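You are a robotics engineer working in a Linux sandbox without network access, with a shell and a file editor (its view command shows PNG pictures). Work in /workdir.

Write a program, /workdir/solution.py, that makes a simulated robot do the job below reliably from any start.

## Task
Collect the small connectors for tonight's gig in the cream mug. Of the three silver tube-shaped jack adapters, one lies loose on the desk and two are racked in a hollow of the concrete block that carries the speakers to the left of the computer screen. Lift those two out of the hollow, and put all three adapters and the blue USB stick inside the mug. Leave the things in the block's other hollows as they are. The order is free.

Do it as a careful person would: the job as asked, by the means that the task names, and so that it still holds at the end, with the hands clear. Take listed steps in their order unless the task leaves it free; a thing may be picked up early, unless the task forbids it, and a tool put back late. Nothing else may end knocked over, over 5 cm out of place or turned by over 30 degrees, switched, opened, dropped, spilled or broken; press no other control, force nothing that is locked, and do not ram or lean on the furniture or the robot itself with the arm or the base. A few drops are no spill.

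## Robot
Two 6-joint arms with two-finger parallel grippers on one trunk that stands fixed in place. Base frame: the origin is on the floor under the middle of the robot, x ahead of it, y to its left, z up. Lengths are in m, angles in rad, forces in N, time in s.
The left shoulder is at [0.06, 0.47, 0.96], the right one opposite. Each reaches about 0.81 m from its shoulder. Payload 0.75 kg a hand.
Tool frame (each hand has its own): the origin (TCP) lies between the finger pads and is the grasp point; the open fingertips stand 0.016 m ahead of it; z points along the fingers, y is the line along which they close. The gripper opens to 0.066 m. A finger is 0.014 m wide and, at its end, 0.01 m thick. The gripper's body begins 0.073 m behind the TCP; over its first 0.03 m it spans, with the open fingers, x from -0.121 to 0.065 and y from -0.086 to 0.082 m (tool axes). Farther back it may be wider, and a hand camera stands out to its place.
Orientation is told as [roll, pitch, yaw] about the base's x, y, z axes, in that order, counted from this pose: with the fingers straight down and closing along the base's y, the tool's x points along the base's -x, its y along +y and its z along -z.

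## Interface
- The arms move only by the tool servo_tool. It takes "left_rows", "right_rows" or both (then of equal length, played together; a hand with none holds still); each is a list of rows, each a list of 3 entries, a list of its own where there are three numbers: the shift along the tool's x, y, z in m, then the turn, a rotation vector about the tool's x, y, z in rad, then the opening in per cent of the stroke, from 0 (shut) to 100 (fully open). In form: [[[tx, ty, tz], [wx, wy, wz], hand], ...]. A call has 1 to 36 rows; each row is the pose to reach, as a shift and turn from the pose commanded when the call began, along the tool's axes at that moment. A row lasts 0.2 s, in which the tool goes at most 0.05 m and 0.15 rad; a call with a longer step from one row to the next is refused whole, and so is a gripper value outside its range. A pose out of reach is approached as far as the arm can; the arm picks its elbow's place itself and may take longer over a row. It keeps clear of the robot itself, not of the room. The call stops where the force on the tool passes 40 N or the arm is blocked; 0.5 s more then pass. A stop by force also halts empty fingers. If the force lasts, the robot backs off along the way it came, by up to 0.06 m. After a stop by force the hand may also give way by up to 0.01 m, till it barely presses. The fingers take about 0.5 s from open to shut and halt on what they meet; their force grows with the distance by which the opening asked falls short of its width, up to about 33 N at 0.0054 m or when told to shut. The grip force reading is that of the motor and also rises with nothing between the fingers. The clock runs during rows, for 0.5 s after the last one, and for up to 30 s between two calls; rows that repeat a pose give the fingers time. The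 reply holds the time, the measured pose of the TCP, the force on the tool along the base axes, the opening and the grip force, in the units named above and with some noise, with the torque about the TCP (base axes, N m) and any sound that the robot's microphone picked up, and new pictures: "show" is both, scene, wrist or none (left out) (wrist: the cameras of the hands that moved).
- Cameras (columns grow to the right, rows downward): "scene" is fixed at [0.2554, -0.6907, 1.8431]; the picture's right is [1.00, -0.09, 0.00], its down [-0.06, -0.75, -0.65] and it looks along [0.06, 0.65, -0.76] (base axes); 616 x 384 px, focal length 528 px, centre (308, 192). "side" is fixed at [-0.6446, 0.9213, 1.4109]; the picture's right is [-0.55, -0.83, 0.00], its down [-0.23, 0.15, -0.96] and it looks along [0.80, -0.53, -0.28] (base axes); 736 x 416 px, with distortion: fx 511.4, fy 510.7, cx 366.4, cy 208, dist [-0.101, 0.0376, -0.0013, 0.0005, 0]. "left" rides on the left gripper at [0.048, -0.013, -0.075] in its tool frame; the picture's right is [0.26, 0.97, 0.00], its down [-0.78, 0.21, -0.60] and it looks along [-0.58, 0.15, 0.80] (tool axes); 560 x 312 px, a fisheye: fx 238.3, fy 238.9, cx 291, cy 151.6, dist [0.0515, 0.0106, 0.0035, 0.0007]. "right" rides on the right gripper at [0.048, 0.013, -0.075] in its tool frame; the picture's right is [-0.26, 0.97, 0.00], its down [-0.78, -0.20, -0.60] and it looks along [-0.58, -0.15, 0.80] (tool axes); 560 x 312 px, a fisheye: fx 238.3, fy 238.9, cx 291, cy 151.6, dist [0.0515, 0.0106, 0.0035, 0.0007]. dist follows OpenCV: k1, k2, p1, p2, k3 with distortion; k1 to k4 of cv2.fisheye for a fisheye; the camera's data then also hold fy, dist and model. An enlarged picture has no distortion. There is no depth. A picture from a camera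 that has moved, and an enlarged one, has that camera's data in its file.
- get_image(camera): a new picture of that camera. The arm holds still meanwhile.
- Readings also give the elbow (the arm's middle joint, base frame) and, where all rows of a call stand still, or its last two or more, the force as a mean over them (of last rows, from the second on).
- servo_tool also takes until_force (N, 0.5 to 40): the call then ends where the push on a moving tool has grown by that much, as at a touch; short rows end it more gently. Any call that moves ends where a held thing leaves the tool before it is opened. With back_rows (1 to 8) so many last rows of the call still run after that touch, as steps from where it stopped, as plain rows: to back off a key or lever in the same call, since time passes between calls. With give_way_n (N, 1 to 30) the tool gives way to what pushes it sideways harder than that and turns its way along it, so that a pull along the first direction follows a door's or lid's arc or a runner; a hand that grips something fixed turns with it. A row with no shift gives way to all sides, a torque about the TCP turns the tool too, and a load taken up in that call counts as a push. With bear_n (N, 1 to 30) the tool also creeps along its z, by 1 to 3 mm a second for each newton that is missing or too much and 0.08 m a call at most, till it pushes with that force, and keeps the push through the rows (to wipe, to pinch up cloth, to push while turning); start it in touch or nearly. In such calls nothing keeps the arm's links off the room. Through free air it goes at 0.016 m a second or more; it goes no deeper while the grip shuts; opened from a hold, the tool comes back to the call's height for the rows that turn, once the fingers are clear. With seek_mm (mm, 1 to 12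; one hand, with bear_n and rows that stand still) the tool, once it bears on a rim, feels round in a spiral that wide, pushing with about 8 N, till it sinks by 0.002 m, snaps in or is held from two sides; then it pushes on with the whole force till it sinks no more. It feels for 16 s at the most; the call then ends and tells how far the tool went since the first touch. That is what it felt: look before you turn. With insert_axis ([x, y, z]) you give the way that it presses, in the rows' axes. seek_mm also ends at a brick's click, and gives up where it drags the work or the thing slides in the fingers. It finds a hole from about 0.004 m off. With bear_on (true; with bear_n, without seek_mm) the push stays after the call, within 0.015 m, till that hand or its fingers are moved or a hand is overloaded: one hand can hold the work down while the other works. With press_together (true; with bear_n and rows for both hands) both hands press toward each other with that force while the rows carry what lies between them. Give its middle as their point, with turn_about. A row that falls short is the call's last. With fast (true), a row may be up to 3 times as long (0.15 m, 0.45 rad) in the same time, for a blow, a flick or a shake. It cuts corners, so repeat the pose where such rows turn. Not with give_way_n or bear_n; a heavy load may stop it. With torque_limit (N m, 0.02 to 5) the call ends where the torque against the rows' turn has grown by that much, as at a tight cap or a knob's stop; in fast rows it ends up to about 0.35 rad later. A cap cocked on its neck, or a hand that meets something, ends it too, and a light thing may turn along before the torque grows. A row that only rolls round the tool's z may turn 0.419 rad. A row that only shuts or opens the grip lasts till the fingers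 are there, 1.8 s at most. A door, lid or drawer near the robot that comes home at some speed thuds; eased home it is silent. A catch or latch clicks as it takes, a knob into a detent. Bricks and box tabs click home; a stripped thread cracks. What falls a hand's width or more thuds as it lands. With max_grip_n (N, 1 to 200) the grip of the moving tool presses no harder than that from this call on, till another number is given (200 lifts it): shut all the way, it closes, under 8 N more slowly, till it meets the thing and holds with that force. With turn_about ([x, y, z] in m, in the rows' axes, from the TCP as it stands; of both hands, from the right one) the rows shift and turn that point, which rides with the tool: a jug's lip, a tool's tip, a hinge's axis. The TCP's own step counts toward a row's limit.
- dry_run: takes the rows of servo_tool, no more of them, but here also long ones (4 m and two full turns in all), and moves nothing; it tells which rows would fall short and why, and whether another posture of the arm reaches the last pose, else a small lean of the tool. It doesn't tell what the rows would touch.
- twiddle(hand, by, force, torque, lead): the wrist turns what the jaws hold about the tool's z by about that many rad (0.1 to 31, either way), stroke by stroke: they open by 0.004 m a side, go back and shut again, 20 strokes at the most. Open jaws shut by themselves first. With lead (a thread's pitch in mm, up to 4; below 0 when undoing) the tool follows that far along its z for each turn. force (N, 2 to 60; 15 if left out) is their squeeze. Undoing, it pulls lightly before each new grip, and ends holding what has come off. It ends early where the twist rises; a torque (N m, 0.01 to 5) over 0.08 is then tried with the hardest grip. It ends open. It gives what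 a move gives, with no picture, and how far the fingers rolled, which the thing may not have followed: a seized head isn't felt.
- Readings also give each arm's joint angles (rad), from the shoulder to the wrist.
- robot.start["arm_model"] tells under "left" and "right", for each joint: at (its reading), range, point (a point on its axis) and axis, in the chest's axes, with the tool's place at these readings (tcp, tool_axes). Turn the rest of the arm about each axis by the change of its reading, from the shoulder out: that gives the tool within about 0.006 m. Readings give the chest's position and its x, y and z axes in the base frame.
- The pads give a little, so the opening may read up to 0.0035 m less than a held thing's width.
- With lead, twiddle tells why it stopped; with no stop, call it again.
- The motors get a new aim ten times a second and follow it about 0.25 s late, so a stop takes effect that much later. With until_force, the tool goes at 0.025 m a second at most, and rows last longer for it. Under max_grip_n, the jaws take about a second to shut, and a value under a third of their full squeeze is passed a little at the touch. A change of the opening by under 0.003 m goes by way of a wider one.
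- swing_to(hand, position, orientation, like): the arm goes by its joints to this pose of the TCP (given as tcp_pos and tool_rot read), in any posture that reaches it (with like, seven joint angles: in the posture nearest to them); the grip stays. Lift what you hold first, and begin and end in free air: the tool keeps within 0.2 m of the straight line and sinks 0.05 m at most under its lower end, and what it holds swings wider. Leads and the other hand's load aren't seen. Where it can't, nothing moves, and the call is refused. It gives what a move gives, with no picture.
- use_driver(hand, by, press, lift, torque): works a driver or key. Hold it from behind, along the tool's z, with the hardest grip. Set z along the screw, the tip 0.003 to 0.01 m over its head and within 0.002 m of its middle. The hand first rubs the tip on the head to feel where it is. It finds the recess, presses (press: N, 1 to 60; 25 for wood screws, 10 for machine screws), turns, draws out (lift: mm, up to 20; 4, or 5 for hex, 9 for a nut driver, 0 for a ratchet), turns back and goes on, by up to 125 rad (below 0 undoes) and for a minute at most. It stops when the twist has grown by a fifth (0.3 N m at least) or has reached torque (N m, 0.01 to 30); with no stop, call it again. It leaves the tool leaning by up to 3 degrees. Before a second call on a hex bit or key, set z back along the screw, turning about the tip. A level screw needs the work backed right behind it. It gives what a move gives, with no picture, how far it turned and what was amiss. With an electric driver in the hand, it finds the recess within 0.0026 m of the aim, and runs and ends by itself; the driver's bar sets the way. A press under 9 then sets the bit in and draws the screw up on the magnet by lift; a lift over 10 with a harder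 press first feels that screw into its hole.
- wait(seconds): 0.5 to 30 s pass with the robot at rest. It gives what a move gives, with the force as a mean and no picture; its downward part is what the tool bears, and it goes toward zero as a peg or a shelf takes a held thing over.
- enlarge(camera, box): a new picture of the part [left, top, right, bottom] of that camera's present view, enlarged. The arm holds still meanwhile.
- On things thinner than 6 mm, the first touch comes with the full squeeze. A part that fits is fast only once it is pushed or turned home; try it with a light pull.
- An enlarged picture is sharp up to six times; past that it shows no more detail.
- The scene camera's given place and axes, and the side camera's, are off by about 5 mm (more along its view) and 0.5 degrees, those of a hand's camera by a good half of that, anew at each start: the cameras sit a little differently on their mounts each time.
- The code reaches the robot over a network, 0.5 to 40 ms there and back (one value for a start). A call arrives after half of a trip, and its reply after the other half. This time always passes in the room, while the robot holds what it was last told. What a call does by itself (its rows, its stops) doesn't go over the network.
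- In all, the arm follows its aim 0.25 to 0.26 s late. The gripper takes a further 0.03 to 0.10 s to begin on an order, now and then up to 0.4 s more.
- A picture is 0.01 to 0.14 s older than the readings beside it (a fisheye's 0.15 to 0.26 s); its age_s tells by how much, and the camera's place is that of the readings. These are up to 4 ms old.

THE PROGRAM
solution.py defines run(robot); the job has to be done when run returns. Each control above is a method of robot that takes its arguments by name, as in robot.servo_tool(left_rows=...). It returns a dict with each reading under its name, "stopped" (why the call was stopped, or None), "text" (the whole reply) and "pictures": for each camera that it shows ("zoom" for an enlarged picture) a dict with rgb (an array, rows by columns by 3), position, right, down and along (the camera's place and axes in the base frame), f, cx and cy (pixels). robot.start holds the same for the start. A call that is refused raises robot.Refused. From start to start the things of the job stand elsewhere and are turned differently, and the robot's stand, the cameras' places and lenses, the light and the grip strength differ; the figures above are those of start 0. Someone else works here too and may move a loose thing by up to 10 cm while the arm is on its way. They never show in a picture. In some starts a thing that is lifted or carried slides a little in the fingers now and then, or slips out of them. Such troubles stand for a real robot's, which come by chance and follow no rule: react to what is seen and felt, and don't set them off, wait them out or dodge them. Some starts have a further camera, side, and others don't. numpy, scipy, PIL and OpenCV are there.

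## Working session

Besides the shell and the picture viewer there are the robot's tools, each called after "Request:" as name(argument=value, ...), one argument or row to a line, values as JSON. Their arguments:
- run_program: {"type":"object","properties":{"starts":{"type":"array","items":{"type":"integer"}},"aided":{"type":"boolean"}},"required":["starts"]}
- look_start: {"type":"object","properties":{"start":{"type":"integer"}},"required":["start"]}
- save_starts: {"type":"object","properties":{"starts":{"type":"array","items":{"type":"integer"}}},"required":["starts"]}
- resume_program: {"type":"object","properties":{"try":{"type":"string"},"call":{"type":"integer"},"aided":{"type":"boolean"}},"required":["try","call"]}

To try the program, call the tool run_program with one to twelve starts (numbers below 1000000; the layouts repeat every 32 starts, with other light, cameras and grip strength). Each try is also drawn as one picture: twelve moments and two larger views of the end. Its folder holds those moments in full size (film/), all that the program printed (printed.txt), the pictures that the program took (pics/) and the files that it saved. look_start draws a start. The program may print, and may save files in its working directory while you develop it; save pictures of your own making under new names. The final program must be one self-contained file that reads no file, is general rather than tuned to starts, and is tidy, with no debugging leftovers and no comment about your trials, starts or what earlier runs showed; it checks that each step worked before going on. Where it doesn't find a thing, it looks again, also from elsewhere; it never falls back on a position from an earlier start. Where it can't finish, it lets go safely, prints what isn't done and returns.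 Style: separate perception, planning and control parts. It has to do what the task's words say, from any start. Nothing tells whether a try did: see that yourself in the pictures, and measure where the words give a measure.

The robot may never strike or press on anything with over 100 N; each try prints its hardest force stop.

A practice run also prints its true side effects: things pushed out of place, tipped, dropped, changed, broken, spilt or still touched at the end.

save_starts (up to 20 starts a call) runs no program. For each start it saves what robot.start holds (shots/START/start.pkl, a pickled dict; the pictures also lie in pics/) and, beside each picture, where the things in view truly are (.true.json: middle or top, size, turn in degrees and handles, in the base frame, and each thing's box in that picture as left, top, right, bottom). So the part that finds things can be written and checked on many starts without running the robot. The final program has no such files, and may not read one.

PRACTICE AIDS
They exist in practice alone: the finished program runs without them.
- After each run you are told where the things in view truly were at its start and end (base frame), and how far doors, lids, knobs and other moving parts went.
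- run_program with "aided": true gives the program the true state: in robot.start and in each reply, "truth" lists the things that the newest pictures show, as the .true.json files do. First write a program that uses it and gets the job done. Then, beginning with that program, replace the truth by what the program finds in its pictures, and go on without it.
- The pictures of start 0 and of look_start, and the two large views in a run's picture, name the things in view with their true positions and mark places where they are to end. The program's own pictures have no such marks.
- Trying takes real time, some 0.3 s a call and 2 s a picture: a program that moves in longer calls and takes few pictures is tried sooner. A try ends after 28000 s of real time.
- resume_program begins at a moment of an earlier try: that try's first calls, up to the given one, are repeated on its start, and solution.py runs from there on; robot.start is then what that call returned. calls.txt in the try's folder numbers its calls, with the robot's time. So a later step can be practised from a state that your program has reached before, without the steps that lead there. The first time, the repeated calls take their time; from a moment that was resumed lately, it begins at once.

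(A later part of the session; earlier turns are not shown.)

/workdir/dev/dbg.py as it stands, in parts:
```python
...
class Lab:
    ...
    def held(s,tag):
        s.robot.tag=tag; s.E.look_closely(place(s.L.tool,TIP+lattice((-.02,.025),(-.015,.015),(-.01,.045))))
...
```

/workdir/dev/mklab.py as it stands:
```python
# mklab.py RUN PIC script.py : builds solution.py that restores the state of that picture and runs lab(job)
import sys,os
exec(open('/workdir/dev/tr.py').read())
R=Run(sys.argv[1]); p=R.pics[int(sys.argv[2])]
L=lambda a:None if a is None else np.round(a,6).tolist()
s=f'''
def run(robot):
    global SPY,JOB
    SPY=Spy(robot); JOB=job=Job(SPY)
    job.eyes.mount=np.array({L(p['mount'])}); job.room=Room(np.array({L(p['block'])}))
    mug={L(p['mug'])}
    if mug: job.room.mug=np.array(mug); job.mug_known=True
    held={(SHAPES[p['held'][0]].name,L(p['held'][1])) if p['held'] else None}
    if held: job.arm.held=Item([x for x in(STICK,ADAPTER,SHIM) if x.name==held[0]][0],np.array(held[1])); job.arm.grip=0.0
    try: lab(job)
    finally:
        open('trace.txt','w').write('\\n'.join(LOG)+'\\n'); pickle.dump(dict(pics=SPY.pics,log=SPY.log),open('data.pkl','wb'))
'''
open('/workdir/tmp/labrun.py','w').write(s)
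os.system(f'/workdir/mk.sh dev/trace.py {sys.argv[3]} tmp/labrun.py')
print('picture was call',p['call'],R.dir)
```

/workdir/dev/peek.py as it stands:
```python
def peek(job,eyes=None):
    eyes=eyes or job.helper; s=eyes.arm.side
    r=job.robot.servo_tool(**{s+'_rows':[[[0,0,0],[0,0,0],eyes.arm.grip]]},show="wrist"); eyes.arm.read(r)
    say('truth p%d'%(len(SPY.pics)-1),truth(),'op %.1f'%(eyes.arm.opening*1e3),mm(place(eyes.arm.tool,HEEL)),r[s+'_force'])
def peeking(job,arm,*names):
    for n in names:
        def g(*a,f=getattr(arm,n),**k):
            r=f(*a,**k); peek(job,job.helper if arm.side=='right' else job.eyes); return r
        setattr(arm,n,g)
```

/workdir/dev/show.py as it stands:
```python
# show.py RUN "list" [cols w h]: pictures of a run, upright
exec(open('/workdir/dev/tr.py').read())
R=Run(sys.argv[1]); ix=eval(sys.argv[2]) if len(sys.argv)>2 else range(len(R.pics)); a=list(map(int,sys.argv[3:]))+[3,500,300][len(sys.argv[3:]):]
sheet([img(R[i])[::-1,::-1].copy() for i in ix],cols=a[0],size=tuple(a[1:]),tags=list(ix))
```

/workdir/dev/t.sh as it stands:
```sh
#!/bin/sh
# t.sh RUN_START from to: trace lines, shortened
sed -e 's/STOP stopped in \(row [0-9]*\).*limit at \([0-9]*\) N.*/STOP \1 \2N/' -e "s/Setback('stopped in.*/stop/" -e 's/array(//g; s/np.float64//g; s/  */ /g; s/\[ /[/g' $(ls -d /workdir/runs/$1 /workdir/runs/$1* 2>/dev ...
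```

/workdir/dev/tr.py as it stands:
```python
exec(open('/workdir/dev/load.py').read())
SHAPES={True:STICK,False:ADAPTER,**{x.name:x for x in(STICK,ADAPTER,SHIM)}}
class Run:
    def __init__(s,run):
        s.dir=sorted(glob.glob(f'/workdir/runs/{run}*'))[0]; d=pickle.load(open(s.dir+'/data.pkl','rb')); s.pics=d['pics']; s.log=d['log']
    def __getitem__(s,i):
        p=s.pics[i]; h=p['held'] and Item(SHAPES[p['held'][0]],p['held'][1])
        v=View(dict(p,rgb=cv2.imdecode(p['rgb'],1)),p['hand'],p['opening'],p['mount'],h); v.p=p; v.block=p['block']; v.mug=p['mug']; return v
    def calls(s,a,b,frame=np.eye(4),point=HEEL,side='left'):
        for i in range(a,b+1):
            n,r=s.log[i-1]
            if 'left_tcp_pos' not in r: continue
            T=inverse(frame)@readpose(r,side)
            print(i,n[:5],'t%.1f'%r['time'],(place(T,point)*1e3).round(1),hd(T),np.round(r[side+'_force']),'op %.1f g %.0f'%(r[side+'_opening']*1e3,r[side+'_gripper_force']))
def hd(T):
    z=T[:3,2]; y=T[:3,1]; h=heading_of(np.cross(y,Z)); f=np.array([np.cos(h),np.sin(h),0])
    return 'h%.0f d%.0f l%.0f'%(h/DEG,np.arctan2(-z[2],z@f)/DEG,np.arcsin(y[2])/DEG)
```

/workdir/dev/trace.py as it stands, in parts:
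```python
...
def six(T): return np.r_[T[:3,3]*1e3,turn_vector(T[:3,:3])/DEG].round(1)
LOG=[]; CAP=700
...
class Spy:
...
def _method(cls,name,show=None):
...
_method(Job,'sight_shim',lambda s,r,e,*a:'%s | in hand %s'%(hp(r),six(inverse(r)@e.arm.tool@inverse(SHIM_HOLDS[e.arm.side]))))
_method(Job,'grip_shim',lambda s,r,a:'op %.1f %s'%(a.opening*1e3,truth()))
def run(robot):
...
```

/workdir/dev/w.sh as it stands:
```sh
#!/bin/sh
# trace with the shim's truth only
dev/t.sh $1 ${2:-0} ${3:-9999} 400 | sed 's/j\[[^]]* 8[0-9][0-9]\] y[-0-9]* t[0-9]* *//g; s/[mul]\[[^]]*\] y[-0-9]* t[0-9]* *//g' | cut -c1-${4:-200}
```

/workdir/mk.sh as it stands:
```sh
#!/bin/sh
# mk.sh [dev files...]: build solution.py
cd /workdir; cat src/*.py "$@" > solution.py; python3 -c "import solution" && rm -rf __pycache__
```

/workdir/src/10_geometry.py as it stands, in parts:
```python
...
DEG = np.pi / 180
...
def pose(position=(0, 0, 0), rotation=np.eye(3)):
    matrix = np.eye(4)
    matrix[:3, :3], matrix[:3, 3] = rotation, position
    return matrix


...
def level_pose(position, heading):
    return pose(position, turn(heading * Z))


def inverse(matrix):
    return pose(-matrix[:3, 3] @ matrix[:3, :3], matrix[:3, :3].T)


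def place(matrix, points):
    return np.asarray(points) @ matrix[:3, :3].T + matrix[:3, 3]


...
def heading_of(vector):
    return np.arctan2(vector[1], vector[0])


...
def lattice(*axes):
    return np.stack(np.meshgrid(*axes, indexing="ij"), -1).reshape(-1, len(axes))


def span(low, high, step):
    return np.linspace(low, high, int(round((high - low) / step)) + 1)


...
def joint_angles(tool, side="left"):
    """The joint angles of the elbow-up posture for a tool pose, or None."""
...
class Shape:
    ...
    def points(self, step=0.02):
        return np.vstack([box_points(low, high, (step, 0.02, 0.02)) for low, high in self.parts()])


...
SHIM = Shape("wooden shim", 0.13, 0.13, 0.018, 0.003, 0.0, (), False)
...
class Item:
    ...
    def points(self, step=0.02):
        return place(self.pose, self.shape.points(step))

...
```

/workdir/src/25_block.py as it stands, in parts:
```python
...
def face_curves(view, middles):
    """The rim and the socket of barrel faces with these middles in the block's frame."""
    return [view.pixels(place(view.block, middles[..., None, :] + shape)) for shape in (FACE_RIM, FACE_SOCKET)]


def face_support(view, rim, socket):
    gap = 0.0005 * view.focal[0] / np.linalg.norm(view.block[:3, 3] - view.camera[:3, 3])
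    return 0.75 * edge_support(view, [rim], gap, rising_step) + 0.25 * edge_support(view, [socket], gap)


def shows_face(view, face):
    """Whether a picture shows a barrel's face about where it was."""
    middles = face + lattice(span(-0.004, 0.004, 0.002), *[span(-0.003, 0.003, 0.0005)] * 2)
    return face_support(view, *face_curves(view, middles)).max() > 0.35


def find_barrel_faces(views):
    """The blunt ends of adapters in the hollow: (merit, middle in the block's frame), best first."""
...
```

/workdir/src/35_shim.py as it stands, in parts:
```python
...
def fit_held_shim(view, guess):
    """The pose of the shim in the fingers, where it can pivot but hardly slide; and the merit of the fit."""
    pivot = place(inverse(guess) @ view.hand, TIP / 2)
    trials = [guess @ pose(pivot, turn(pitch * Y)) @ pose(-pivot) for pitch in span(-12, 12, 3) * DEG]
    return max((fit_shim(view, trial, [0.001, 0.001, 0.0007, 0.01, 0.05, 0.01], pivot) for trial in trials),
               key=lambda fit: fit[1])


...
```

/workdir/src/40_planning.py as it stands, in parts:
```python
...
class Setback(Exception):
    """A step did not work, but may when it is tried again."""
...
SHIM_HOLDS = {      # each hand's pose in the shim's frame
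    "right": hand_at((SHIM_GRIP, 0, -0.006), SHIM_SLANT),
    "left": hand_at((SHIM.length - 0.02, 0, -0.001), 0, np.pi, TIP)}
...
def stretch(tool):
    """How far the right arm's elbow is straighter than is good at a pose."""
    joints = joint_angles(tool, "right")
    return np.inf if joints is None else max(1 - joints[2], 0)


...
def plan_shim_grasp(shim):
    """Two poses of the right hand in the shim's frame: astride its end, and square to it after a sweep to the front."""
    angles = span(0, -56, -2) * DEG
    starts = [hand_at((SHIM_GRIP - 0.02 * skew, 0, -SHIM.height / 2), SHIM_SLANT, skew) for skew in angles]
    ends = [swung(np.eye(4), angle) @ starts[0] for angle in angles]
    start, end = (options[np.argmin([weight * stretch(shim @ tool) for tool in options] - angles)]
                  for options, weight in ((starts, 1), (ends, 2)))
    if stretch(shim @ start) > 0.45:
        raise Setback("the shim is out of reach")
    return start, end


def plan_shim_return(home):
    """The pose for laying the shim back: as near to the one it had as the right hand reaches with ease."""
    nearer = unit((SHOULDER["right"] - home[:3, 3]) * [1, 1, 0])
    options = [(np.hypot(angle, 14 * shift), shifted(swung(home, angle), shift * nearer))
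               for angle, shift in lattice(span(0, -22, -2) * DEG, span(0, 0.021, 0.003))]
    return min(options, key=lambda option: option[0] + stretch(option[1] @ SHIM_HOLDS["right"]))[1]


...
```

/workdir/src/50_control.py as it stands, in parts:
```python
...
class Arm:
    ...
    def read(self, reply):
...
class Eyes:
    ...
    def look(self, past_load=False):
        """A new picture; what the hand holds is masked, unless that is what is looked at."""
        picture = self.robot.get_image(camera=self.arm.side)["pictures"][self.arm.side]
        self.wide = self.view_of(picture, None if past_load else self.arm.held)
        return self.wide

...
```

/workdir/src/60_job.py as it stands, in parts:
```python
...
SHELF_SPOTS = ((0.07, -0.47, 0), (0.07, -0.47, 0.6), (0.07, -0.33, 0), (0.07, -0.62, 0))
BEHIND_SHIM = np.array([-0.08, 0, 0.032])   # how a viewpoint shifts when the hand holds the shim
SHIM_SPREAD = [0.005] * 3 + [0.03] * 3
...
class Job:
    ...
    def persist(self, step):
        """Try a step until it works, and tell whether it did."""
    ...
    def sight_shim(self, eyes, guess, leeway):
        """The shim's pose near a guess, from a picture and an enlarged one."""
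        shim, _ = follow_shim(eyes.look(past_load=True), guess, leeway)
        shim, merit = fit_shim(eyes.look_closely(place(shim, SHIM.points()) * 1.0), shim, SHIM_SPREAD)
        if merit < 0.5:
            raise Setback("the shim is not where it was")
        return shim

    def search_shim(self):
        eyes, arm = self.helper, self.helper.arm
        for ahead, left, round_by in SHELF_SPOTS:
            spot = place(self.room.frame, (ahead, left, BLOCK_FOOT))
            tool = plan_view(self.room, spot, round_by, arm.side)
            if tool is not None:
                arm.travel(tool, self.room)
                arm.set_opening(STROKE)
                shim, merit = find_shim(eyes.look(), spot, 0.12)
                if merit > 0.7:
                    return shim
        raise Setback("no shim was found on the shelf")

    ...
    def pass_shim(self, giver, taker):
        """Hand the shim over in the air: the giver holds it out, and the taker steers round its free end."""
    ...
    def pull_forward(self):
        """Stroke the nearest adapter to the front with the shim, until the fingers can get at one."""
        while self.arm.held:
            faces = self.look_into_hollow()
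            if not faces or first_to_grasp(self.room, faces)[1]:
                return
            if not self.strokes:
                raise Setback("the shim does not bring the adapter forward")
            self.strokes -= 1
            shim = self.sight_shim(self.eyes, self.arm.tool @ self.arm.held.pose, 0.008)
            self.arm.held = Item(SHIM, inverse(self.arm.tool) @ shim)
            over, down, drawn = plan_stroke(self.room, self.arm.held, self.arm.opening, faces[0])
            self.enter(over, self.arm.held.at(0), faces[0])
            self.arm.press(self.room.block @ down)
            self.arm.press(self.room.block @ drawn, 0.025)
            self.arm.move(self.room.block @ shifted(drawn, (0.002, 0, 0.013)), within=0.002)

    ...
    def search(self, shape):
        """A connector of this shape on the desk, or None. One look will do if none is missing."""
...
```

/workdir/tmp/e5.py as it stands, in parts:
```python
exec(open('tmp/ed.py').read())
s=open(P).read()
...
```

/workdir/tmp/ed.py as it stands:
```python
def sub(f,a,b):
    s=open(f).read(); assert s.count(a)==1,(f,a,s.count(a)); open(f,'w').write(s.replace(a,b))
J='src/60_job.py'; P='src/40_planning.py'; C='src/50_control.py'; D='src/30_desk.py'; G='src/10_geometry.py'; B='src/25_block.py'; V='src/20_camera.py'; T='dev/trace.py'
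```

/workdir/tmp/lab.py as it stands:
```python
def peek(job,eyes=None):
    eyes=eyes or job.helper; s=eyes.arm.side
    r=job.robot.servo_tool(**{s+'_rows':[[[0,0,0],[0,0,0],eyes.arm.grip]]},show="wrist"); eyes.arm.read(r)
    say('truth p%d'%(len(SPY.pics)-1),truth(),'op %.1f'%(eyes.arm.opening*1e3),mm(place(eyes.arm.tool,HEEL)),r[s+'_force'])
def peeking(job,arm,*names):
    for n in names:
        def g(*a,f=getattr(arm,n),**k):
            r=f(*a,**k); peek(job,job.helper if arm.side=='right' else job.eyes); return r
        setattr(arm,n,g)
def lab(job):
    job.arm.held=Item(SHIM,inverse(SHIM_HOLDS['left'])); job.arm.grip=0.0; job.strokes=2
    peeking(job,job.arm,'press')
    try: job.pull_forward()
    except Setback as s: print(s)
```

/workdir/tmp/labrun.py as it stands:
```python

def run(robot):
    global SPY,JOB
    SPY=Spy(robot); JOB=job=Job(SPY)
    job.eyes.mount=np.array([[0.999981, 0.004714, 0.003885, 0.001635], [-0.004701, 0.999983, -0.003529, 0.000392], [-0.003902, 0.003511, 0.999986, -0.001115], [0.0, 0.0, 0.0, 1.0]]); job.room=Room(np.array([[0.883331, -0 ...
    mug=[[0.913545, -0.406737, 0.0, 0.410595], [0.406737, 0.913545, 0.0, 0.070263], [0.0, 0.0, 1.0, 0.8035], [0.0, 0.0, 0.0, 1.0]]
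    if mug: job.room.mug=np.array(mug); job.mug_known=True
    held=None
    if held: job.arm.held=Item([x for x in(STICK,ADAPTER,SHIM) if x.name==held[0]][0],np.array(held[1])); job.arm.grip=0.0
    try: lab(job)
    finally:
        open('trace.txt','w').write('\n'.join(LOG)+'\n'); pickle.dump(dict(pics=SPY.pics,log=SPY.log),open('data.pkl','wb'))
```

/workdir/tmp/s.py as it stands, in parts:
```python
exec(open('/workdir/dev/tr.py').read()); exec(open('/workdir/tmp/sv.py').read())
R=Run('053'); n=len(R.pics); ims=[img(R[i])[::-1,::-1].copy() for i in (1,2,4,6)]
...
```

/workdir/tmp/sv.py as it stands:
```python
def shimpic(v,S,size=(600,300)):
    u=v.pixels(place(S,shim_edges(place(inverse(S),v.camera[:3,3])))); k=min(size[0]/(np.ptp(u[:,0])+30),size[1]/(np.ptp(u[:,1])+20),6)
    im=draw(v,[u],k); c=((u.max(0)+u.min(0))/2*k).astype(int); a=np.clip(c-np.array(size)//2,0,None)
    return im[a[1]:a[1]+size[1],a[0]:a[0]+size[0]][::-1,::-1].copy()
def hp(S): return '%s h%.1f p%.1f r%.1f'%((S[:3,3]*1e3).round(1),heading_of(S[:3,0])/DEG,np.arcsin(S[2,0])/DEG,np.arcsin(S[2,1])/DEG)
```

View /workdir/tmp/z.png

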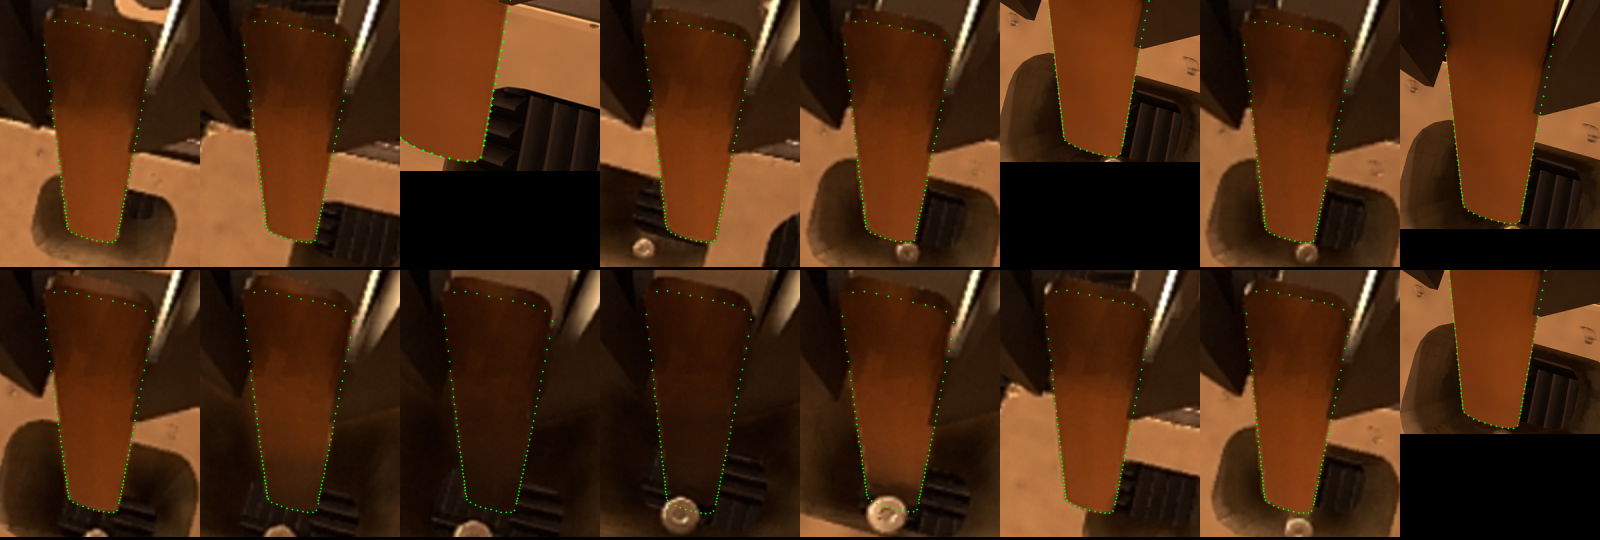

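```bash
cd /workdir; cat > tmp/e.py <<'EOF'
exec(open('tmp/ed.py').read())
sub(J,'''            shim = self.sight_shim(self.eyes, self.arm.tool @ self.arm.held.pose, 0.008)
            self.arm.held = Item(SHIM, inverse(self.arm.tool) @ shim)
''','''            self.sight_held_shim()
''')
sub(J,'''    def search_shim(self):''','''    def sight_held_shim(self):
        shim, merit = fit_held_shim(self.eyes.look(past_load=True), self.arm.tool @ self.arm.held.pose)
        if merit < 0.4:
            raise Setback("the shim was not made out in the fingers")
        self.arm.held = Item(SHIM, inverse(self.arm.tool) @ shim)

    def search_shim(self):''')
sub(J,'place(shim, SHIM.points()) * 1.0)','place(shim, SHIM.points()))')
sub(J,'[-0.08, 0, 0.032]','[-0.08, 0, 0.04]')
sub(B,'''def shows_face(view, face):
    """Whether a picture shows a barrel's face about where it was."""
    middles = face + lattice(span(-0.004, 0.004, 0.002), *[span(-0.003, 0.003, 0.0005)] * 2)
    return face_support(view, *face_curves(view, middles)).max() > 0.35


''','')
sub(T,"_method(Job,'grip_shim'","_method(Job,'sight_held_shim',lambda s,r:str(six(s.arm.held.pose)))\n_method(Job,'grip_shim'")
EOF
python3 tmp/e.py
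cat dev/peek.py > tmp/lab.py; cat >> tmp/lab.py <<'EOF'
def lab(job):
    job.way_out=job.leave_hollow
    job.shim_home=level_pose((0.679,-0.2246,0.9653),78.7*DEG)
    job.sight_held_shim()
    job.persist(lambda:job.pass_shim(job.eyes,job.helper))
    peek(job)
    peeking(job,job.helper.arm,'touch_down','release')
    job.persist(job.lay_shim_back)
    peek(job)
    job.persist(job.park_other_arm)
EOF
python3 dev/mklab.py 053 23 tmp/lab.py
```

```text
picture was call 57 /workdir/runs/053_start226
```

Request:
resume_program(
  try="053_start226",
  call=229,
  aided=true,
)

```text
start 226: the program ran to its end; ended at 445 s after 43 calls; force stops 0; side effects: none; picture: runs/054_start226/film.png
truly, at the start (base frame, m): jack adapter middle [0.642, 0.333, 1.0], turned -58.0 degrees; mug middle [0.426, 0.073, 0.847], turned 24.0 degrees; jack adapter middle [0.664, 0.3, 1.0], turned -60.0 degrees; jack adapter middle [0.474, 0.18, 0.806], turned -90.0 degrees; usb stick middle [0.546, 0.12, 0.804], turned -90.0 degrees; piano e 2 key middle [0.392, -0.047, 0.73], turned to -0.0 degrees (shut 0.0, open 3.0); piano d 2 key middle [0.393, -0.022, 0.731], turned to -0.0 degrees (shut 0.0, open 3.0); piano f 2 key middle [0.391, -0.069, 0.73], turned to -0.0 degrees (shut 0.0, open 3.0); piano c 2 key middle [0.392, 0.002, 0.73], turned to -0.0 degrees (shut 0.0, open 3.0); piano g 2 key middle [0.392, -0.093, 0.73], turned to -0.0 degrees (shut 0.0, open 3.0); piano a 2 key middle [0.392, -0.117, 0.73], turned to -0.0 degrees (shut 0.0, open 3.0); piano b 2 key middle [0.391, -0.141, 0.73], turned to -0.0 degrees (shut 0.0, open 3.0); floor lamp switch middle [0.585, 0.98, 0.991], turned to 24.0 degrees (shut 0.0, open 24.0); interface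 link button middle [0.575, -0.079, 0.836], slid to -0.0 (shut 0.0, open 0.002); piano c 3 key middle [0.392, -0.163, 0.73], turned to -0.0 degrees (shut 0.0, open 3.0); interface mute button middle [0.575, -0.115, 0.836], slid to -0.0 (shut 0.0, open 0.002)
truly, at the end (base frame, m): mug middle [0.426, 0.073, 0.847], turned 24.0 degrees; jack adapter middle [0.658, 0.321, 1.0], turned -55.0 degrees; jack adapter middle [0.474, 0.18, 0.806], turned -90.0 degrees; usb stick middle [0.546, 0.12, 0.804], turned -90.0 degrees; recorder record button middle [0.572, 0.292, 0.875], slid to -0.0 (shut 0.0, open 0.002); recorder play button middle [0.568, 0.31, 0.875], slid to -0.0 (shut 0.0, open 0.002); recorder check button middle [0.564, 0.328, 0.875], slid to -0.0 (shut 0.0, open 0.002); recorder new button middle [0.56, 0.346, 0.875], slid to -0.0 (shut 0.0, open 0.002); recorder power button middle [0.556, 0.364, 0.875], slid to -0.0 (shut 0.0, open 0.002); pocket tuner middle [0.711, 0.226, 1.013], turned -59.0 degrees; portable recorder middle [0.588, 0.333, 0.848], turned -78.0 degrees; right key middle [0.432, -0.549, 0.807], slid to -0.0 (shut 0.0, open 0.002); pad 0 key middle [0.431, -0.581, 0.807], slid to -0.0 (shut 0.0, open 0.002); down key middle [0.432, -0.53, 0.807], slid to -0.0 (shut 0.0, open 0.002); pad dot key middle [0.43, -0.609, 0.807], slid to -0.0 (shut 0.0, open 0.002); piano c 2 key middle [0.392, 0.002, 0.73], turned to -0.0 degrees (shut 0.0, open 3.0)
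truly, parts that move: piano e 2 key turns from 0 (shut) to 3 (open) degrees: -0 at the start, -0 to -0 on the way, -0 at the end; piano d 2 key turns from 0 (shut) to 3 (open) degrees: -0 at the start, -0 to -0 on the way, -0 at the end; piano f 2 key turns from 0 (shut) to 3 (open) degrees: -0 at the start, -0 to -0 on the way, -0 at the end; piano c 2 key turns from 0 (shut) to 3 (open) degrees: -0 at the start, -0 to -0 on the way, -0 at the end; piano g 2 key turns from 0 (shut) to 3 (open) degrees: -0 at the start, -0 to -0 on the way, -0 at the end; piano a 2 key turns from 0 (shut) to 3 (open) degrees: -0 at the start, -0 to -0 on the way, -0 at the end; piano b 2 key turns from 0 (shut) to 3 (open) degrees: -0 at the start, -0 to -0 on the way, -0 at the end; floor lamp switch turns from 0 (shut) to 24 (open) degrees: 24 at the start, 24 to 24 on the way, 24 at the end
```

```bash
cd /workdir; dev/w.sh 054; cat runs/054*/printed.txt; cat > tmp/a.py <<'EOF'
exec(open('dev/tr.py').read())
R=Run('054')
R.calls(22,43,side='right')
EOF
python3 tmp/a.py;  python3 dev/show.py 054 "range(1,len(R.pics))" 4 400 240
```

```text
3 sight_held_shim p0 [4.8 1.6 130.8 126.2 -1. -127.2]
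3 pass_shim
12 sight_shim p2 [336.2 -56.2 1080.9] h93.4 p7.8 r0.1 | in hand [-56.7 9.9 72.6 -0.1 7.5 -3.6]
17 sight_shim p4 [332.9 -48.4 1085.1] h93.8 p7.8 r-0.4 | in hand [-35.6 -2.9 18.5 0.3 0.1 -0.5]
20 sight_shim p6 [333.9 -44.2 1087. ] h93.8 p8.3 r-0.4 | in hand [-3.7 2. -0.6 0.2 0.2 -0.2]
24 grip_shim p6 op 16.7 j[658 321 1000] y-55 t90 w[336 8 1099] y-90 t10
27 truth p7 j[658 321 1000] y-55 t90 w[336 8 1099] y-90 t10 op 16.7 [332.7 -20.7 1084.1] [4.6, 3.4, -0.1]
27 lay_shim_back
27 plan_shim_return p7 [643.3 -216.9 965.3] h64.7 p0.0 r0.0 0.0s
35 touch_down p7 966.7 F [3. -1. 9.]
36 truth p8 j[658 321 1000] y-55 t90 w[668 -176 979] y-118 t2 op 16.7 [651.3 -197.1 966.7] [-2.2, -1.8, 7.0]
38 truth p9 j[658 321 1000] y-55 t90 w[669 -176 973] y-118 t0 op 29.7 [650.7 -196.4 966.9] [-11.8, -2.8, 4.7]
41 truth p10 j[658 321 1000] y-55 t90 w[669 -176 973] y-118 t0 op 29.7 [637.5 -222.9 1031. ] [18.5, 3.0, 4.1]
22 servo t403.8 [ 332.   -20.3 1084.6] h94 d32 l-0 [-4. -4. -4.] op 65.9 g 0
23 servo t405.3 [ 333.   -20.3 1084.1] h93 d32 l-0 [9. 6. 2.] op 65.9 g 0
24 servo t406.9 [ 333.   -20.5 1084.1] h93 d32 l-0 [5. 5. 1.] op 16.7 g 33
25 servo t408.2 [ 332.9  -20.5 1084.1] h93 d32 l-0 [6. 4. 1.] op 16.7 g 33
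26 servo t410.8 [ 332.7  -20.6 1084.1] h93 d32 l-0 [ 5.  4. -1.] op 16.7 g 33
27 servo t411.5 [ 332.7  -20.7 1084.1] h93 d32 l-0 [ 5.  3. -0.] op 16.7 g 33
28 servo t416.6 [ 631.2 -243.4 1024.4] h65 d40 l-0 [ 3.  0. -0.] op 16.7 g 33
29 servo t419.4 [ 654.  -197.9  981.4] h64 d40 l-0 [ 6.  2. -0.] op 16.7 g 33
30 servo t421.0 [ 651.9 -198.2  978. ] h65 d40 l0 [-16.  -3.   1.] op 16.7 g 33
31 servo t422.5 [ 650.9 -198.   975.8] h65 d40 l0 [19.  4.  4.] op 16.7 g 33
32 servo t424.1 [ 651.  -197.9  973.8] h65 d40 l0 [5. 0. 6.] op 16.7 g 33
33 servo t425.6 [ 650.6 -197.9  969.5] h65 d40 l0 [6. 2. 6.] op 16.7 g 33
34 servo t427.2 [ 650.  -197.7  966.8] h65 d40 l0 [-3. -2.  4.] op 16.7 g 33
35 servo t428.8 [ 651.2 -197.1  966.8] h65 d40 l0 [ 3. -1.  9.] op 16.7 g 33
36 servo t429.5 [ 651.3 -197.1  966.7] h65 d40 l0 [-2. -2.  7.] op 16.7 g 32
37 servo t430.7 [ 650.7 -196.4  966.9] h65 d40 l0 [-11.  -2.   3.] op 29.7 g 0
38 servo t431.4 [ 650.7 -196.4  966.9] h65 d40 l0 [-12.  -3.   5.] op 29.7 g 0
39 servo t433.4 [ 650.4 -196.7  977.4] h65 d40 l0 [-17.  -4.  -5.] op 29.7 g 0
40 servo t435.7 [ 637.5 -222.9 1031. ] h65 d40 l0 [16.  3.  3.] op 29.7 g 0
41 servo t436.4 [ 637.5 -222.9 1031. ] h65 d40 l0 [18.  3.  4.] op 29.7 g 0
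42 servo t444.2 [ 195.  -550.1 1131.7] h0 d90 l0 [10. -4. 10.] op 29.7 g 0
43 servo t445.0 [ 195.  -549.8 1131.6] h0 d90 l0 [ 3. -4.  2.] op 29.7 g 0
```

View /workdir/tmp/z.png

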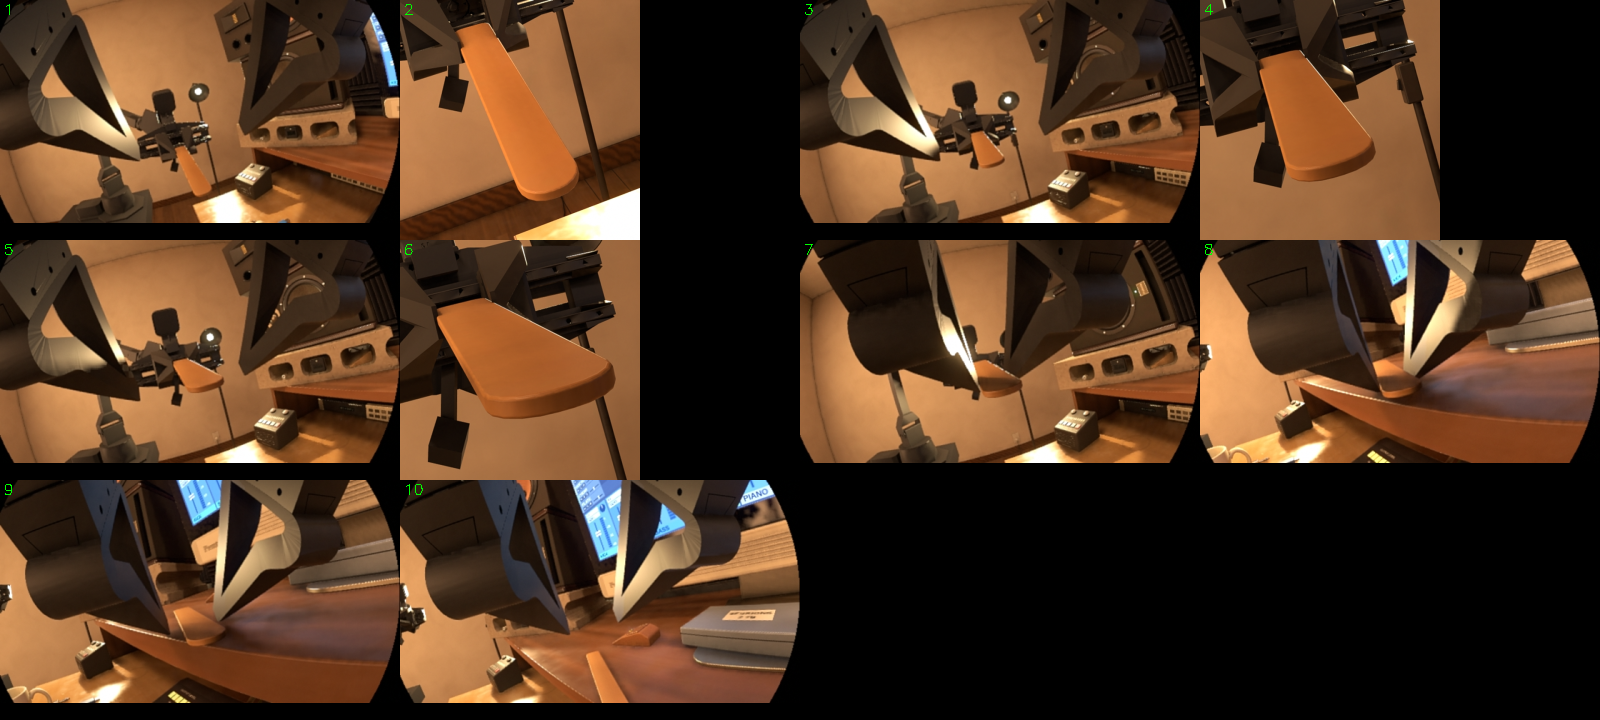

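```bash
cd /workdir; cat > tmp/a.py <<'EOF'
exec(open('dev/tr.py').read()); exec(open('tmp/sv.py').read())
import re
src=open('src/40_planning.py').read()
exec(re.search(r'def plan_shim_grasp.*?return start, end',src,re.S).group(0).replace('0.45','9'))
for dx,dy in((0,-.05),(0,0),(0,.05),(.05,0),(.05,.05),(.05,.1),(.1,0),(.1,.05),(.15,.1),(.1,.35)):
    S=level_pose((.645+dx,-.215+dy,.9735),76*DEG)@pose(-.065*X)
    a,b=plan_shim_grasp(S); r=plan_shim_return(S)
    ja=joint_angles(S@a,'right')
    print(dx,dy,'start',hd(a),'%.2f'%stretch(S@a),'end',hd(b),'%.2f'%stretch(S@b),'| return move %.0f mm turn %.0f stretch %.2f'%(1e3*np.linalg.norm(place(r,.065*X)-place(S,.065*X)),heading_of(r[:3,0])/DEG-76,stretch(r@SHIM_HOLDS['right'])), ja if ja is None else ja.round(2))
EOF
python3 tmp/a.py
```

```text
0 -0.05 start h0 d40 l0 0.00 end h0 d40 l0 0.00 | return move 0 mm turn 0 stretch 0.00 [-0.01  0.7   1.   -0.88  1.3   1.5 ]
0 0 start h0 d40 l0 0.03 end h-2 d40 l0 0.00 | return move 0 mm turn 0 stretch 0.02 [-0.11  0.71  0.97 -0.87  1.23  1.43]
0 0.05 start h-4 d40 l0 0.01 end h-4 d40 l0 0.00 | return move 2 mm turn -2 stretch 0.01 [-0.21  0.7   0.99 -0.84  1.1   1.31]
0.05 0 start h-20 d40 l0 0.07 end h-14 d40 l0 0.00 | return move 16 mm turn -12 stretch 0.00 [-0.16  0.73  0.93 -0.76  0.95  1.1 ]
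0.05 0.05 start h-20 d40 l0 0.16 end h-16 d40 l0 0.00 | return move 18 mm turn -14 stretch 0.01 [-0.25  0.78  0.84 -0.69  0.92  0.98]
0.05 0.1 start h-22 d40 l0 0.29 end h-20 d40 l0 0.02 | return move 25 mm turn -18 stretch 0.00 [-0.34  0.85  0.71 -0.59  0.9   0.81]
0.1 0 start h-34 d40 l0 0.36 end h-28 d40 l0 0.00 | return move 37 mm turn -22 stretch 0.00 [-0.21  0.89  0.64 -0.52  0.88  0.71]
0.1 0.05 start h-38 d40 l0 0.52 end h-34 d40 l0 0.00 | return move 42 mm turn -22 stretch 0.05 [-0.31  0.97  0.48 -0.35  0.88  0.46]Traceback (most recent call last):
  File "/workdir/tmp/a.py", line 7, in <module>
    a,b=plan_shim_grasp(S); r=plan_shim_return(S)
        ~~~~~~~~~~~~~~~^^^
  File "<string>", line 9, in plan_shim_grasp
Setback: the shim is out of reach
```

```bash
cd /workdir; sed -i 's/if stretch(shim @ start) > 0.45:/if stretch(shim @ start) > 0.6:/' src/40_planning.py
cat > tmp/lab2.py <<'EOF'
def run(robot):
    global SPY,JOB
    SPY=Spy(robot); JOB=job=Job(SPY)
    try:
        for step in (job.park_other_arm, job.calibrate, job.locate_block): job.persist(step)
        job.persist(job.look_into_hollow)
        peeking(job,job.helper.arm,'touch_down','release')
        job.persist(job.use_shim)
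    finally:
        open('trace.txt','w').write('\n'.join(LOG)+'\n'); pickle.dump(dict(pics=SPY.pics,log=SPY.log),open('data.pkl','wb'))
EOF
./mk.sh dev/trace.py dev/peek.py tmp/lab2.py
```

```text
(no output)
```

Request:
run_program(
  starts=[0,1,9],
  aided=true,
)

```text
start 0: the program ran to its end; ended at 250 s after 136 calls; force stops 0; side effects: wooden shim was pushed out of place; wooden shim is still touched; picture: runs/055_start0/film.png
truly, at the start (base frame, m): jack adapter middle [0.592, 0.283, 1.0], turned -58.0 degrees; mug middle [0.379, -0.068, 0.847], turned -79.0 degrees; jack adapter middle [0.614, 0.25, 1.0], turned -60.0 degrees; jack adapter middle [0.424, 0.13, 0.806], turned -90.0 degrees; usb stick middle [0.496, 0.07, 0.804], turned -90.0 degrees; floor lamp switch middle [0.535, 0.93, 0.991], turned to 24.0 degrees (shut 0.0, open 24.0); ctrl key middle [0.39, -0.289, 0.807], slid to -0.0 (shut 0.0, open 0.002); shift key middle [0.408, -0.299, 0.809], slid to -0.0 (shut 0.0, open 0.002); caps key middle [0.426, -0.295, 0.81], slid to -0.0 (shut 0.0, open 0.002); interface link button middle [0.525, -0.129, 0.836], slid to -0.0 (shut 0.0, open 0.002); interface mute button middle [0.525, -0.164, 0.836], slid to -0.0 (shut 0.0, open 0.002); tab key middle [0.444, -0.293, 0.812], slid to -0.0 (shut 0.0, open 0.002); piano g 2 key middle [0.342, -0.142, 0.73], turned to -0.0 degrees (shut 0.0, open 3.0); piano f 2 key middle [0.341, -0.119, 0.73], turned to -0.0 degrees (shut 0.0, open 3.0); piano a 2 key middle [0.342, -0.167, 0.73], turned to -0.0 degrees (shut 0.0, open 3.0); piano e 2 key middle [0.342, -0.096, 0.73], turned to -0.0 degrees (shut 0.0, open 3.0)
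truly, at the end (base frame, m): jack adapter middle [0.592, 0.283, 1.0], turned -58.0 degrees; mug middle [0.379, -0.068, 0.847], turned -79.0 degrees; jack adapter middle [0.614, 0.25, 1.0], turned -60.0 degrees; jack adapter middle [0.424, 0.13, 0.806], turned -90.0 degrees; usb stick middle [0.496, 0.07, 0.804], turned -90.0 degrees; wooden shim middle [0.338, 0.003, 1.099], turned -88.0 degrees; recorder record button middle [0.522, 0.242, 0.875], slid to -0.0 (shut 0.0, open 0.002); recorder play button middle [0.518, 0.26, 0.875], slid to -0.0 (shut 0.0, open 0.002); pocket tuner middle [0.661, 0.176, 1.013], turned -59.0 degrees; recorder check button middle [0.514, 0.278, 0.875], slid to -0.0 (shut 0.0, open 0.002); recorder new button middle [0.51, 0.296, 0.875], slid to -0.0 (shut 0.0, open 0.002); interface link button middle [0.525, -0.129, 0.836], slid to -0.0 (shut 0.0, open 0.002); recorder power button middle [0.506, 0.314, 0.875], slid to -0.0 (shut 0.0, open 0.002); wooden wedge middle [0.701, 0.069, 1.006], turned -130.0 degrees; left key middle [0.383, -0.561, 0.807], slid to -0.0 (shut 0.0, open 0.002); piano c 2 key middle [0.342, -0.048, 0.73], turned to -0.0 degrees (shut 0.0, open 3.0)
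truly, parts that move: floor lamp switch turns from 0 (shut) to 24 (open) degrees: 24 at the start, 24 to 24 on the way, 24 at the end; ctrl key slides from 0 (shut) to 2 (open) mm: -0 at the start, -0 to -0 on the way, -0 at the end; shift key slides from 0 (shut) to 2 (open) mm: -0 at the start, -0 to -0 on the way, -0 at the end; caps key slides from 0 (shut) to 2 (open) mm: -0 at the start, -0 to -0 on the way, -0 at the end; interface link button slides from 0 (shut) to 2 (open) mm: -0 at the start, -0 to -0 on the way, -0 at the end; interface mute button slides from 0 (shut) to 2 (open) mm: -0 at the start, -0 to -0 on the way, -0 at the end; tab key slides from 0 (shut) to 2 (open) mm: -0 at the start, -0 to -0 on the way, -0 at the end; piano g 2 key turns from 0 (shut) to 3 (open) degrees: -0 at the start, -0 to -0 on the way, -0 at the end
Setback: the shim is not where it was
Setback: the shim is not where it was
Setback: the shim is not where it was
Setback: the shim is not where it was
Setback: the shim is not where it was

start 1: the program ran to its end; ended at 238 s after 121 calls; force stops 5, the hardest at 40 N; side effects: none; picture: runs/055_start1/film.png
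truly, at the start (base frame, m): jack adapter middle [0.692, 0.283, 1.0], turned -58.0 degrees; mug middle [0.464, 0.033, 0.847], turned -85.0 degrees; jack adapter middle [0.714, 0.25, 1.0], turned -60.0 degrees; jack adapter middle [0.524, 0.13, 0.806], turned -90.0 degrees; usb stick middle [0.596, 0.07, 0.804], turned -90.0 degrees; piano c 2 key middle [0.442, -0.048, 0.73], turned to -0.0 degrees (shut 0.0, open 3.0); piano d 2 key middle [0.443, -0.072, 0.731], turned to -0.0 degrees (shut 0.0, open 3.0); piano e 2 key middle [0.442, -0.096, 0.73], turned to -0.0 degrees (shut 0.0, open 3.0); piano f 2 key middle [0.441, -0.119, 0.73], turned to -0.0 degrees (shut 0.0, open 3.0); floor lamp switch middle [0.635, 0.93, 0.991], turned to 24.0 degrees (shut 0.0, open 24.0); piano g 2 key middle [0.442, -0.142, 0.73], turned to -0.0 degrees (shut 0.0, open 3.0); piano a 2 key middle [0.442, -0.167, 0.73], turned to -0.0 degrees (shut 0.0, open 3.0); piano b 2 key middle [0.441, -0.19, 0.73], turned to -0.0 degrees (shut 0.0, open 3.0); piano c 3 key middle [0.442, -0.213, 0.73], turned to -0.0 degrees (shut 0.0, open 3.0); piano d 3 key middle [0.443, -0.237, 0.731], turned to -0.0 degrees (shut 0.0, open 3.0); shift key middle [0.508, -0.299, 0.809], slid to -0.0 (shut 0.0, open 0.002)
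truly, at the end (base frame, m): jack adapter middle [0.692, 0.283, 1.0], turned -58.0 degrees; mug middle [0.464, 0.033, 0.847], turned -85.0 degrees; jack adapter middle [0.714, 0.25, 1.0], turned -60.0 degrees; jack adapter middle [0.524, 0.13, 0.806], turned -90.0 degrees; usb stick middle [0.596, 0.07, 0.804], turned -90.0 degrees; recorder record button middle [0.622, 0.242, 0.875], slid to -0.0 (shut 0.0, open 0.002); recorder play button middle [0.618, 0.26, 0.875], slid to -0.0 (shut 0.0, open 0.002); recorder check button middle [0.614, 0.278, 0.875], slid to -0.0 (shut 0.0, open 0.002); recorder new button middle [0.61, 0.296, 0.875], slid to -0.0 (shut 0.0, open 0.002); recorder power button middle [0.606, 0.314, 0.875], slid to -0.0 (shut 0.0, open 0.002); portable recorder middle [0.638, 0.283, 0.848], turned -78.0 degrees; pocket tuner middle [0.761, 0.176, 1.013], turned -59.0 degrees; left key middle [0.483, -0.561, 0.807], slid to -0.0 (shut 0.0, open 0.002); ctrl key middle [0.484, -0.529, 0.807], slid to -0.0 (shut 0.0, open 0.002); right key middle [0.482, -0.599, 0.807], slid to -0.0 (shut 0.0, open 0.002); piano c 2 key middle [0.442, -0.048, 0.73], turned to -0.0 degrees (shut 0.0, open 3.0)
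truly, parts that move: piano c 2 key turns from 0 (shut) to 3 (open) degrees: -0 at the start, -0 to -0 on the way, -0 at the end; piano d 2 key turns from 0 (shut) to 3 (open) degrees: -0 at the start, -0 to -0 on the way, -0 at the end; piano e 2 key turns from 0 (shut) to 3 (open) degrees: -0 at the start, -0 to -0 on the way, -0 at the end; piano f 2 key turns from 0 (shut) to 3 (open) degrees: -0 at the start, -0 to -0 on the way, -0 at the end; floor lamp switch turns from 0 (shut) to 24 (open) degrees: 24 at the start, 24 to 24 on the way, 24 at the end; piano g 2 key turns from 0 (shut) to 3 (open) degrees: -0 at the start, -0 to -0 on the way, -0 at the end; piano a 2 key turns from 0 (shut) to 3 (open) degrees: -0 at the start, -0 to -0 on the way, -0 at the end; piano b 2 key turns from 0 (shut) to 3 (open) degrees: -0 at the start, -0 to -0 on the way, -0 at the end
Setback: stopped in row 4 (right hand): the force on the tool passed its limit at 40 N (the readings are from after the stop); the commanded pose is now the measured one
Setback: stopped in row 4 (right hand): the force on the tool passed its limit at 40 N (the readings are from after the stop); the commanded pose is now the measured one
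Setback: stopped in row 5 (right hand): the force on the tool passed its limit at 40 N (the readings are from after the stop); the commanded pose is now the measured one
Setback: stopped in row 4 (right hand): the force on the tool passed its limit at 40 N (the readings are from after the stop); the commanded pose is now the measured one
Setback: stopped in row 5 (right hand): the force on the tool passed its limit at 40 N (the readings are from after the stop); the commanded pose is now the measured one

start 9: the program ran to its end; ended at 103 s after 46 calls; force stops 0; side effects: none; picture: runs/055_start9/film.png
truly, at the start (base frame, m): jack adapter middle [0.692, 0.333, 1.0], turned -58.0 degrees; mug middle [0.485, 0.039, 0.847], turned -140.0 degrees; jack adapter middle [0.714, 0.3, 1.0], turned -60.0 degrees; jack adapter middle [0.524, 0.18, 0.806], turned -90.0 degrees; usb stick middle [0.596, 0.12, 0.804], turned -90.0 degrees; ctrl key middle [0.49, -0.239, 0.807], slid to -0.0 (shut 0.0, open 0.002); fn key middle [0.489, -0.263, 0.807], slid to -0.0 (shut 0.0, open 0.002); shift key middle [0.508, -0.249, 0.809], slid to -0.0 (shut 0.0, open 0.002); floor lamp switch middle [0.635, 0.98, 0.991], turned to 24.0 degrees (shut 0.0, open 24.0); alt key middle [0.489, -0.286, 0.807], slid to -0.0 (shut 0.0, open 0.002); caps key middle [0.526, -0.245, 0.81], slid to -0.0 (shut 0.0, open 0.002); piano g 2 key middle [0.442, -0.093, 0.73], turned to -0.0 degrees (shut 0.0, open 3.0); piano a 2 key middle [0.442, -0.117, 0.73], turned to -0.0 degrees (shut 0.0, open 3.0); piano f 2 key middle [0.441, -0.069, 0.73], turned to -0.0 degrees (shut 0.0, open 3.0); piano b 2 key middle [0.441, -0.141, 0.73], turned to -0.0 degrees (shut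 0.0, open 3.0); z key middle [0.507, -0.279, 0.809], slid to -0.0 (shut 0.0, open 0.002)
truly, at the end (base frame, m): jack adapter middle [0.692, 0.333, 1.0], turned -58.0 degrees; mug middle [0.485, 0.039, 0.847], turned -140.0 degrees; jack adapter middle [0.714, 0.3, 1.0], turned -60.0 degrees; jack adapter middle [0.524, 0.18, 0.806], turned -90.0 degrees; usb stick middle [0.596, 0.12, 0.804], turned -90.0 degrees; recorder record button middle [0.622, 0.292, 0.875], slid to -0.0 (shut 0.0, open 0.002); recorder play button middle [0.618, 0.31, 0.875], slid to -0.0 (shut 0.0, open 0.002); recorder check button middle [0.614, 0.328, 0.875], slid to -0.0 (shut 0.0, open 0.002); recorder new button middle [0.61, 0.346, 0.875], slid to -0.0 (shut 0.0, open 0.002); recorder power button middle [0.606, 0.364, 0.875], slid to -0.0 (shut 0.0, open 0.002); piano c 2 key middle [0.442, 0.002, 0.73], turned to -0.0 degrees (shut 0.0, open 3.0); portable recorder middle [0.638, 0.333, 0.848], turned -78.0 degrees; pocket tuner middle [0.761, 0.226, 1.013], turned -59.0 degrees; piano d 2 key middle [0.443, -0.022, 0.731], turned to -0.0 degrees (shut 0.0, open 3.0); right key middle [0.482, -0.549, 0.807], slid to -0.0 (shut 0.0, open 0.002); down key middle [0.482, -0.53, 0.807], slid to -0.0 (shut 0.0, open 0.002)
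truly, parts that move: ctrl key slides from 0 (shut) to 2 (open) mm: -0 at the start, -0 to -0 on the way, -0 at the end; fn key slides from 0 (shut) to 2 (open) mm: -0 at the start, -0 to -0 on the way, -0 at the end; shift key slides from 0 (shut) to 2 (open) mm: -0 at the start, -0 to -0 on the way, -0 at the end; floor lamp switch turns from 0 (shut) to 24 (open) degrees: 24 at the start, 24 to 24 on the way, 24 at the end; alt key slides from 0 (shut) to 2 (open) mm: -0 at the start, -0 to -0 on the way, -0 at the end; caps key slides from 0 (shut) to 2 (open) mm: -0 at the start, -0 to -0 on the way, -0 at the end; piano g 2 key turns from 0 (shut) to 3 (open) degrees: -0 at the start, -0 to -0 on the way, -0 at the end; piano a 2 key turns from 0 (shut) to 3 (open) degrees: -0 at the start, -0 to -0 on the way, -0 at the end
Setback: the shim is out of reach
Setback: the shim is out of reach
Setback: the shim is out of reach
Setback: the shim is out of reach
Setback: the shim is out of reach
```

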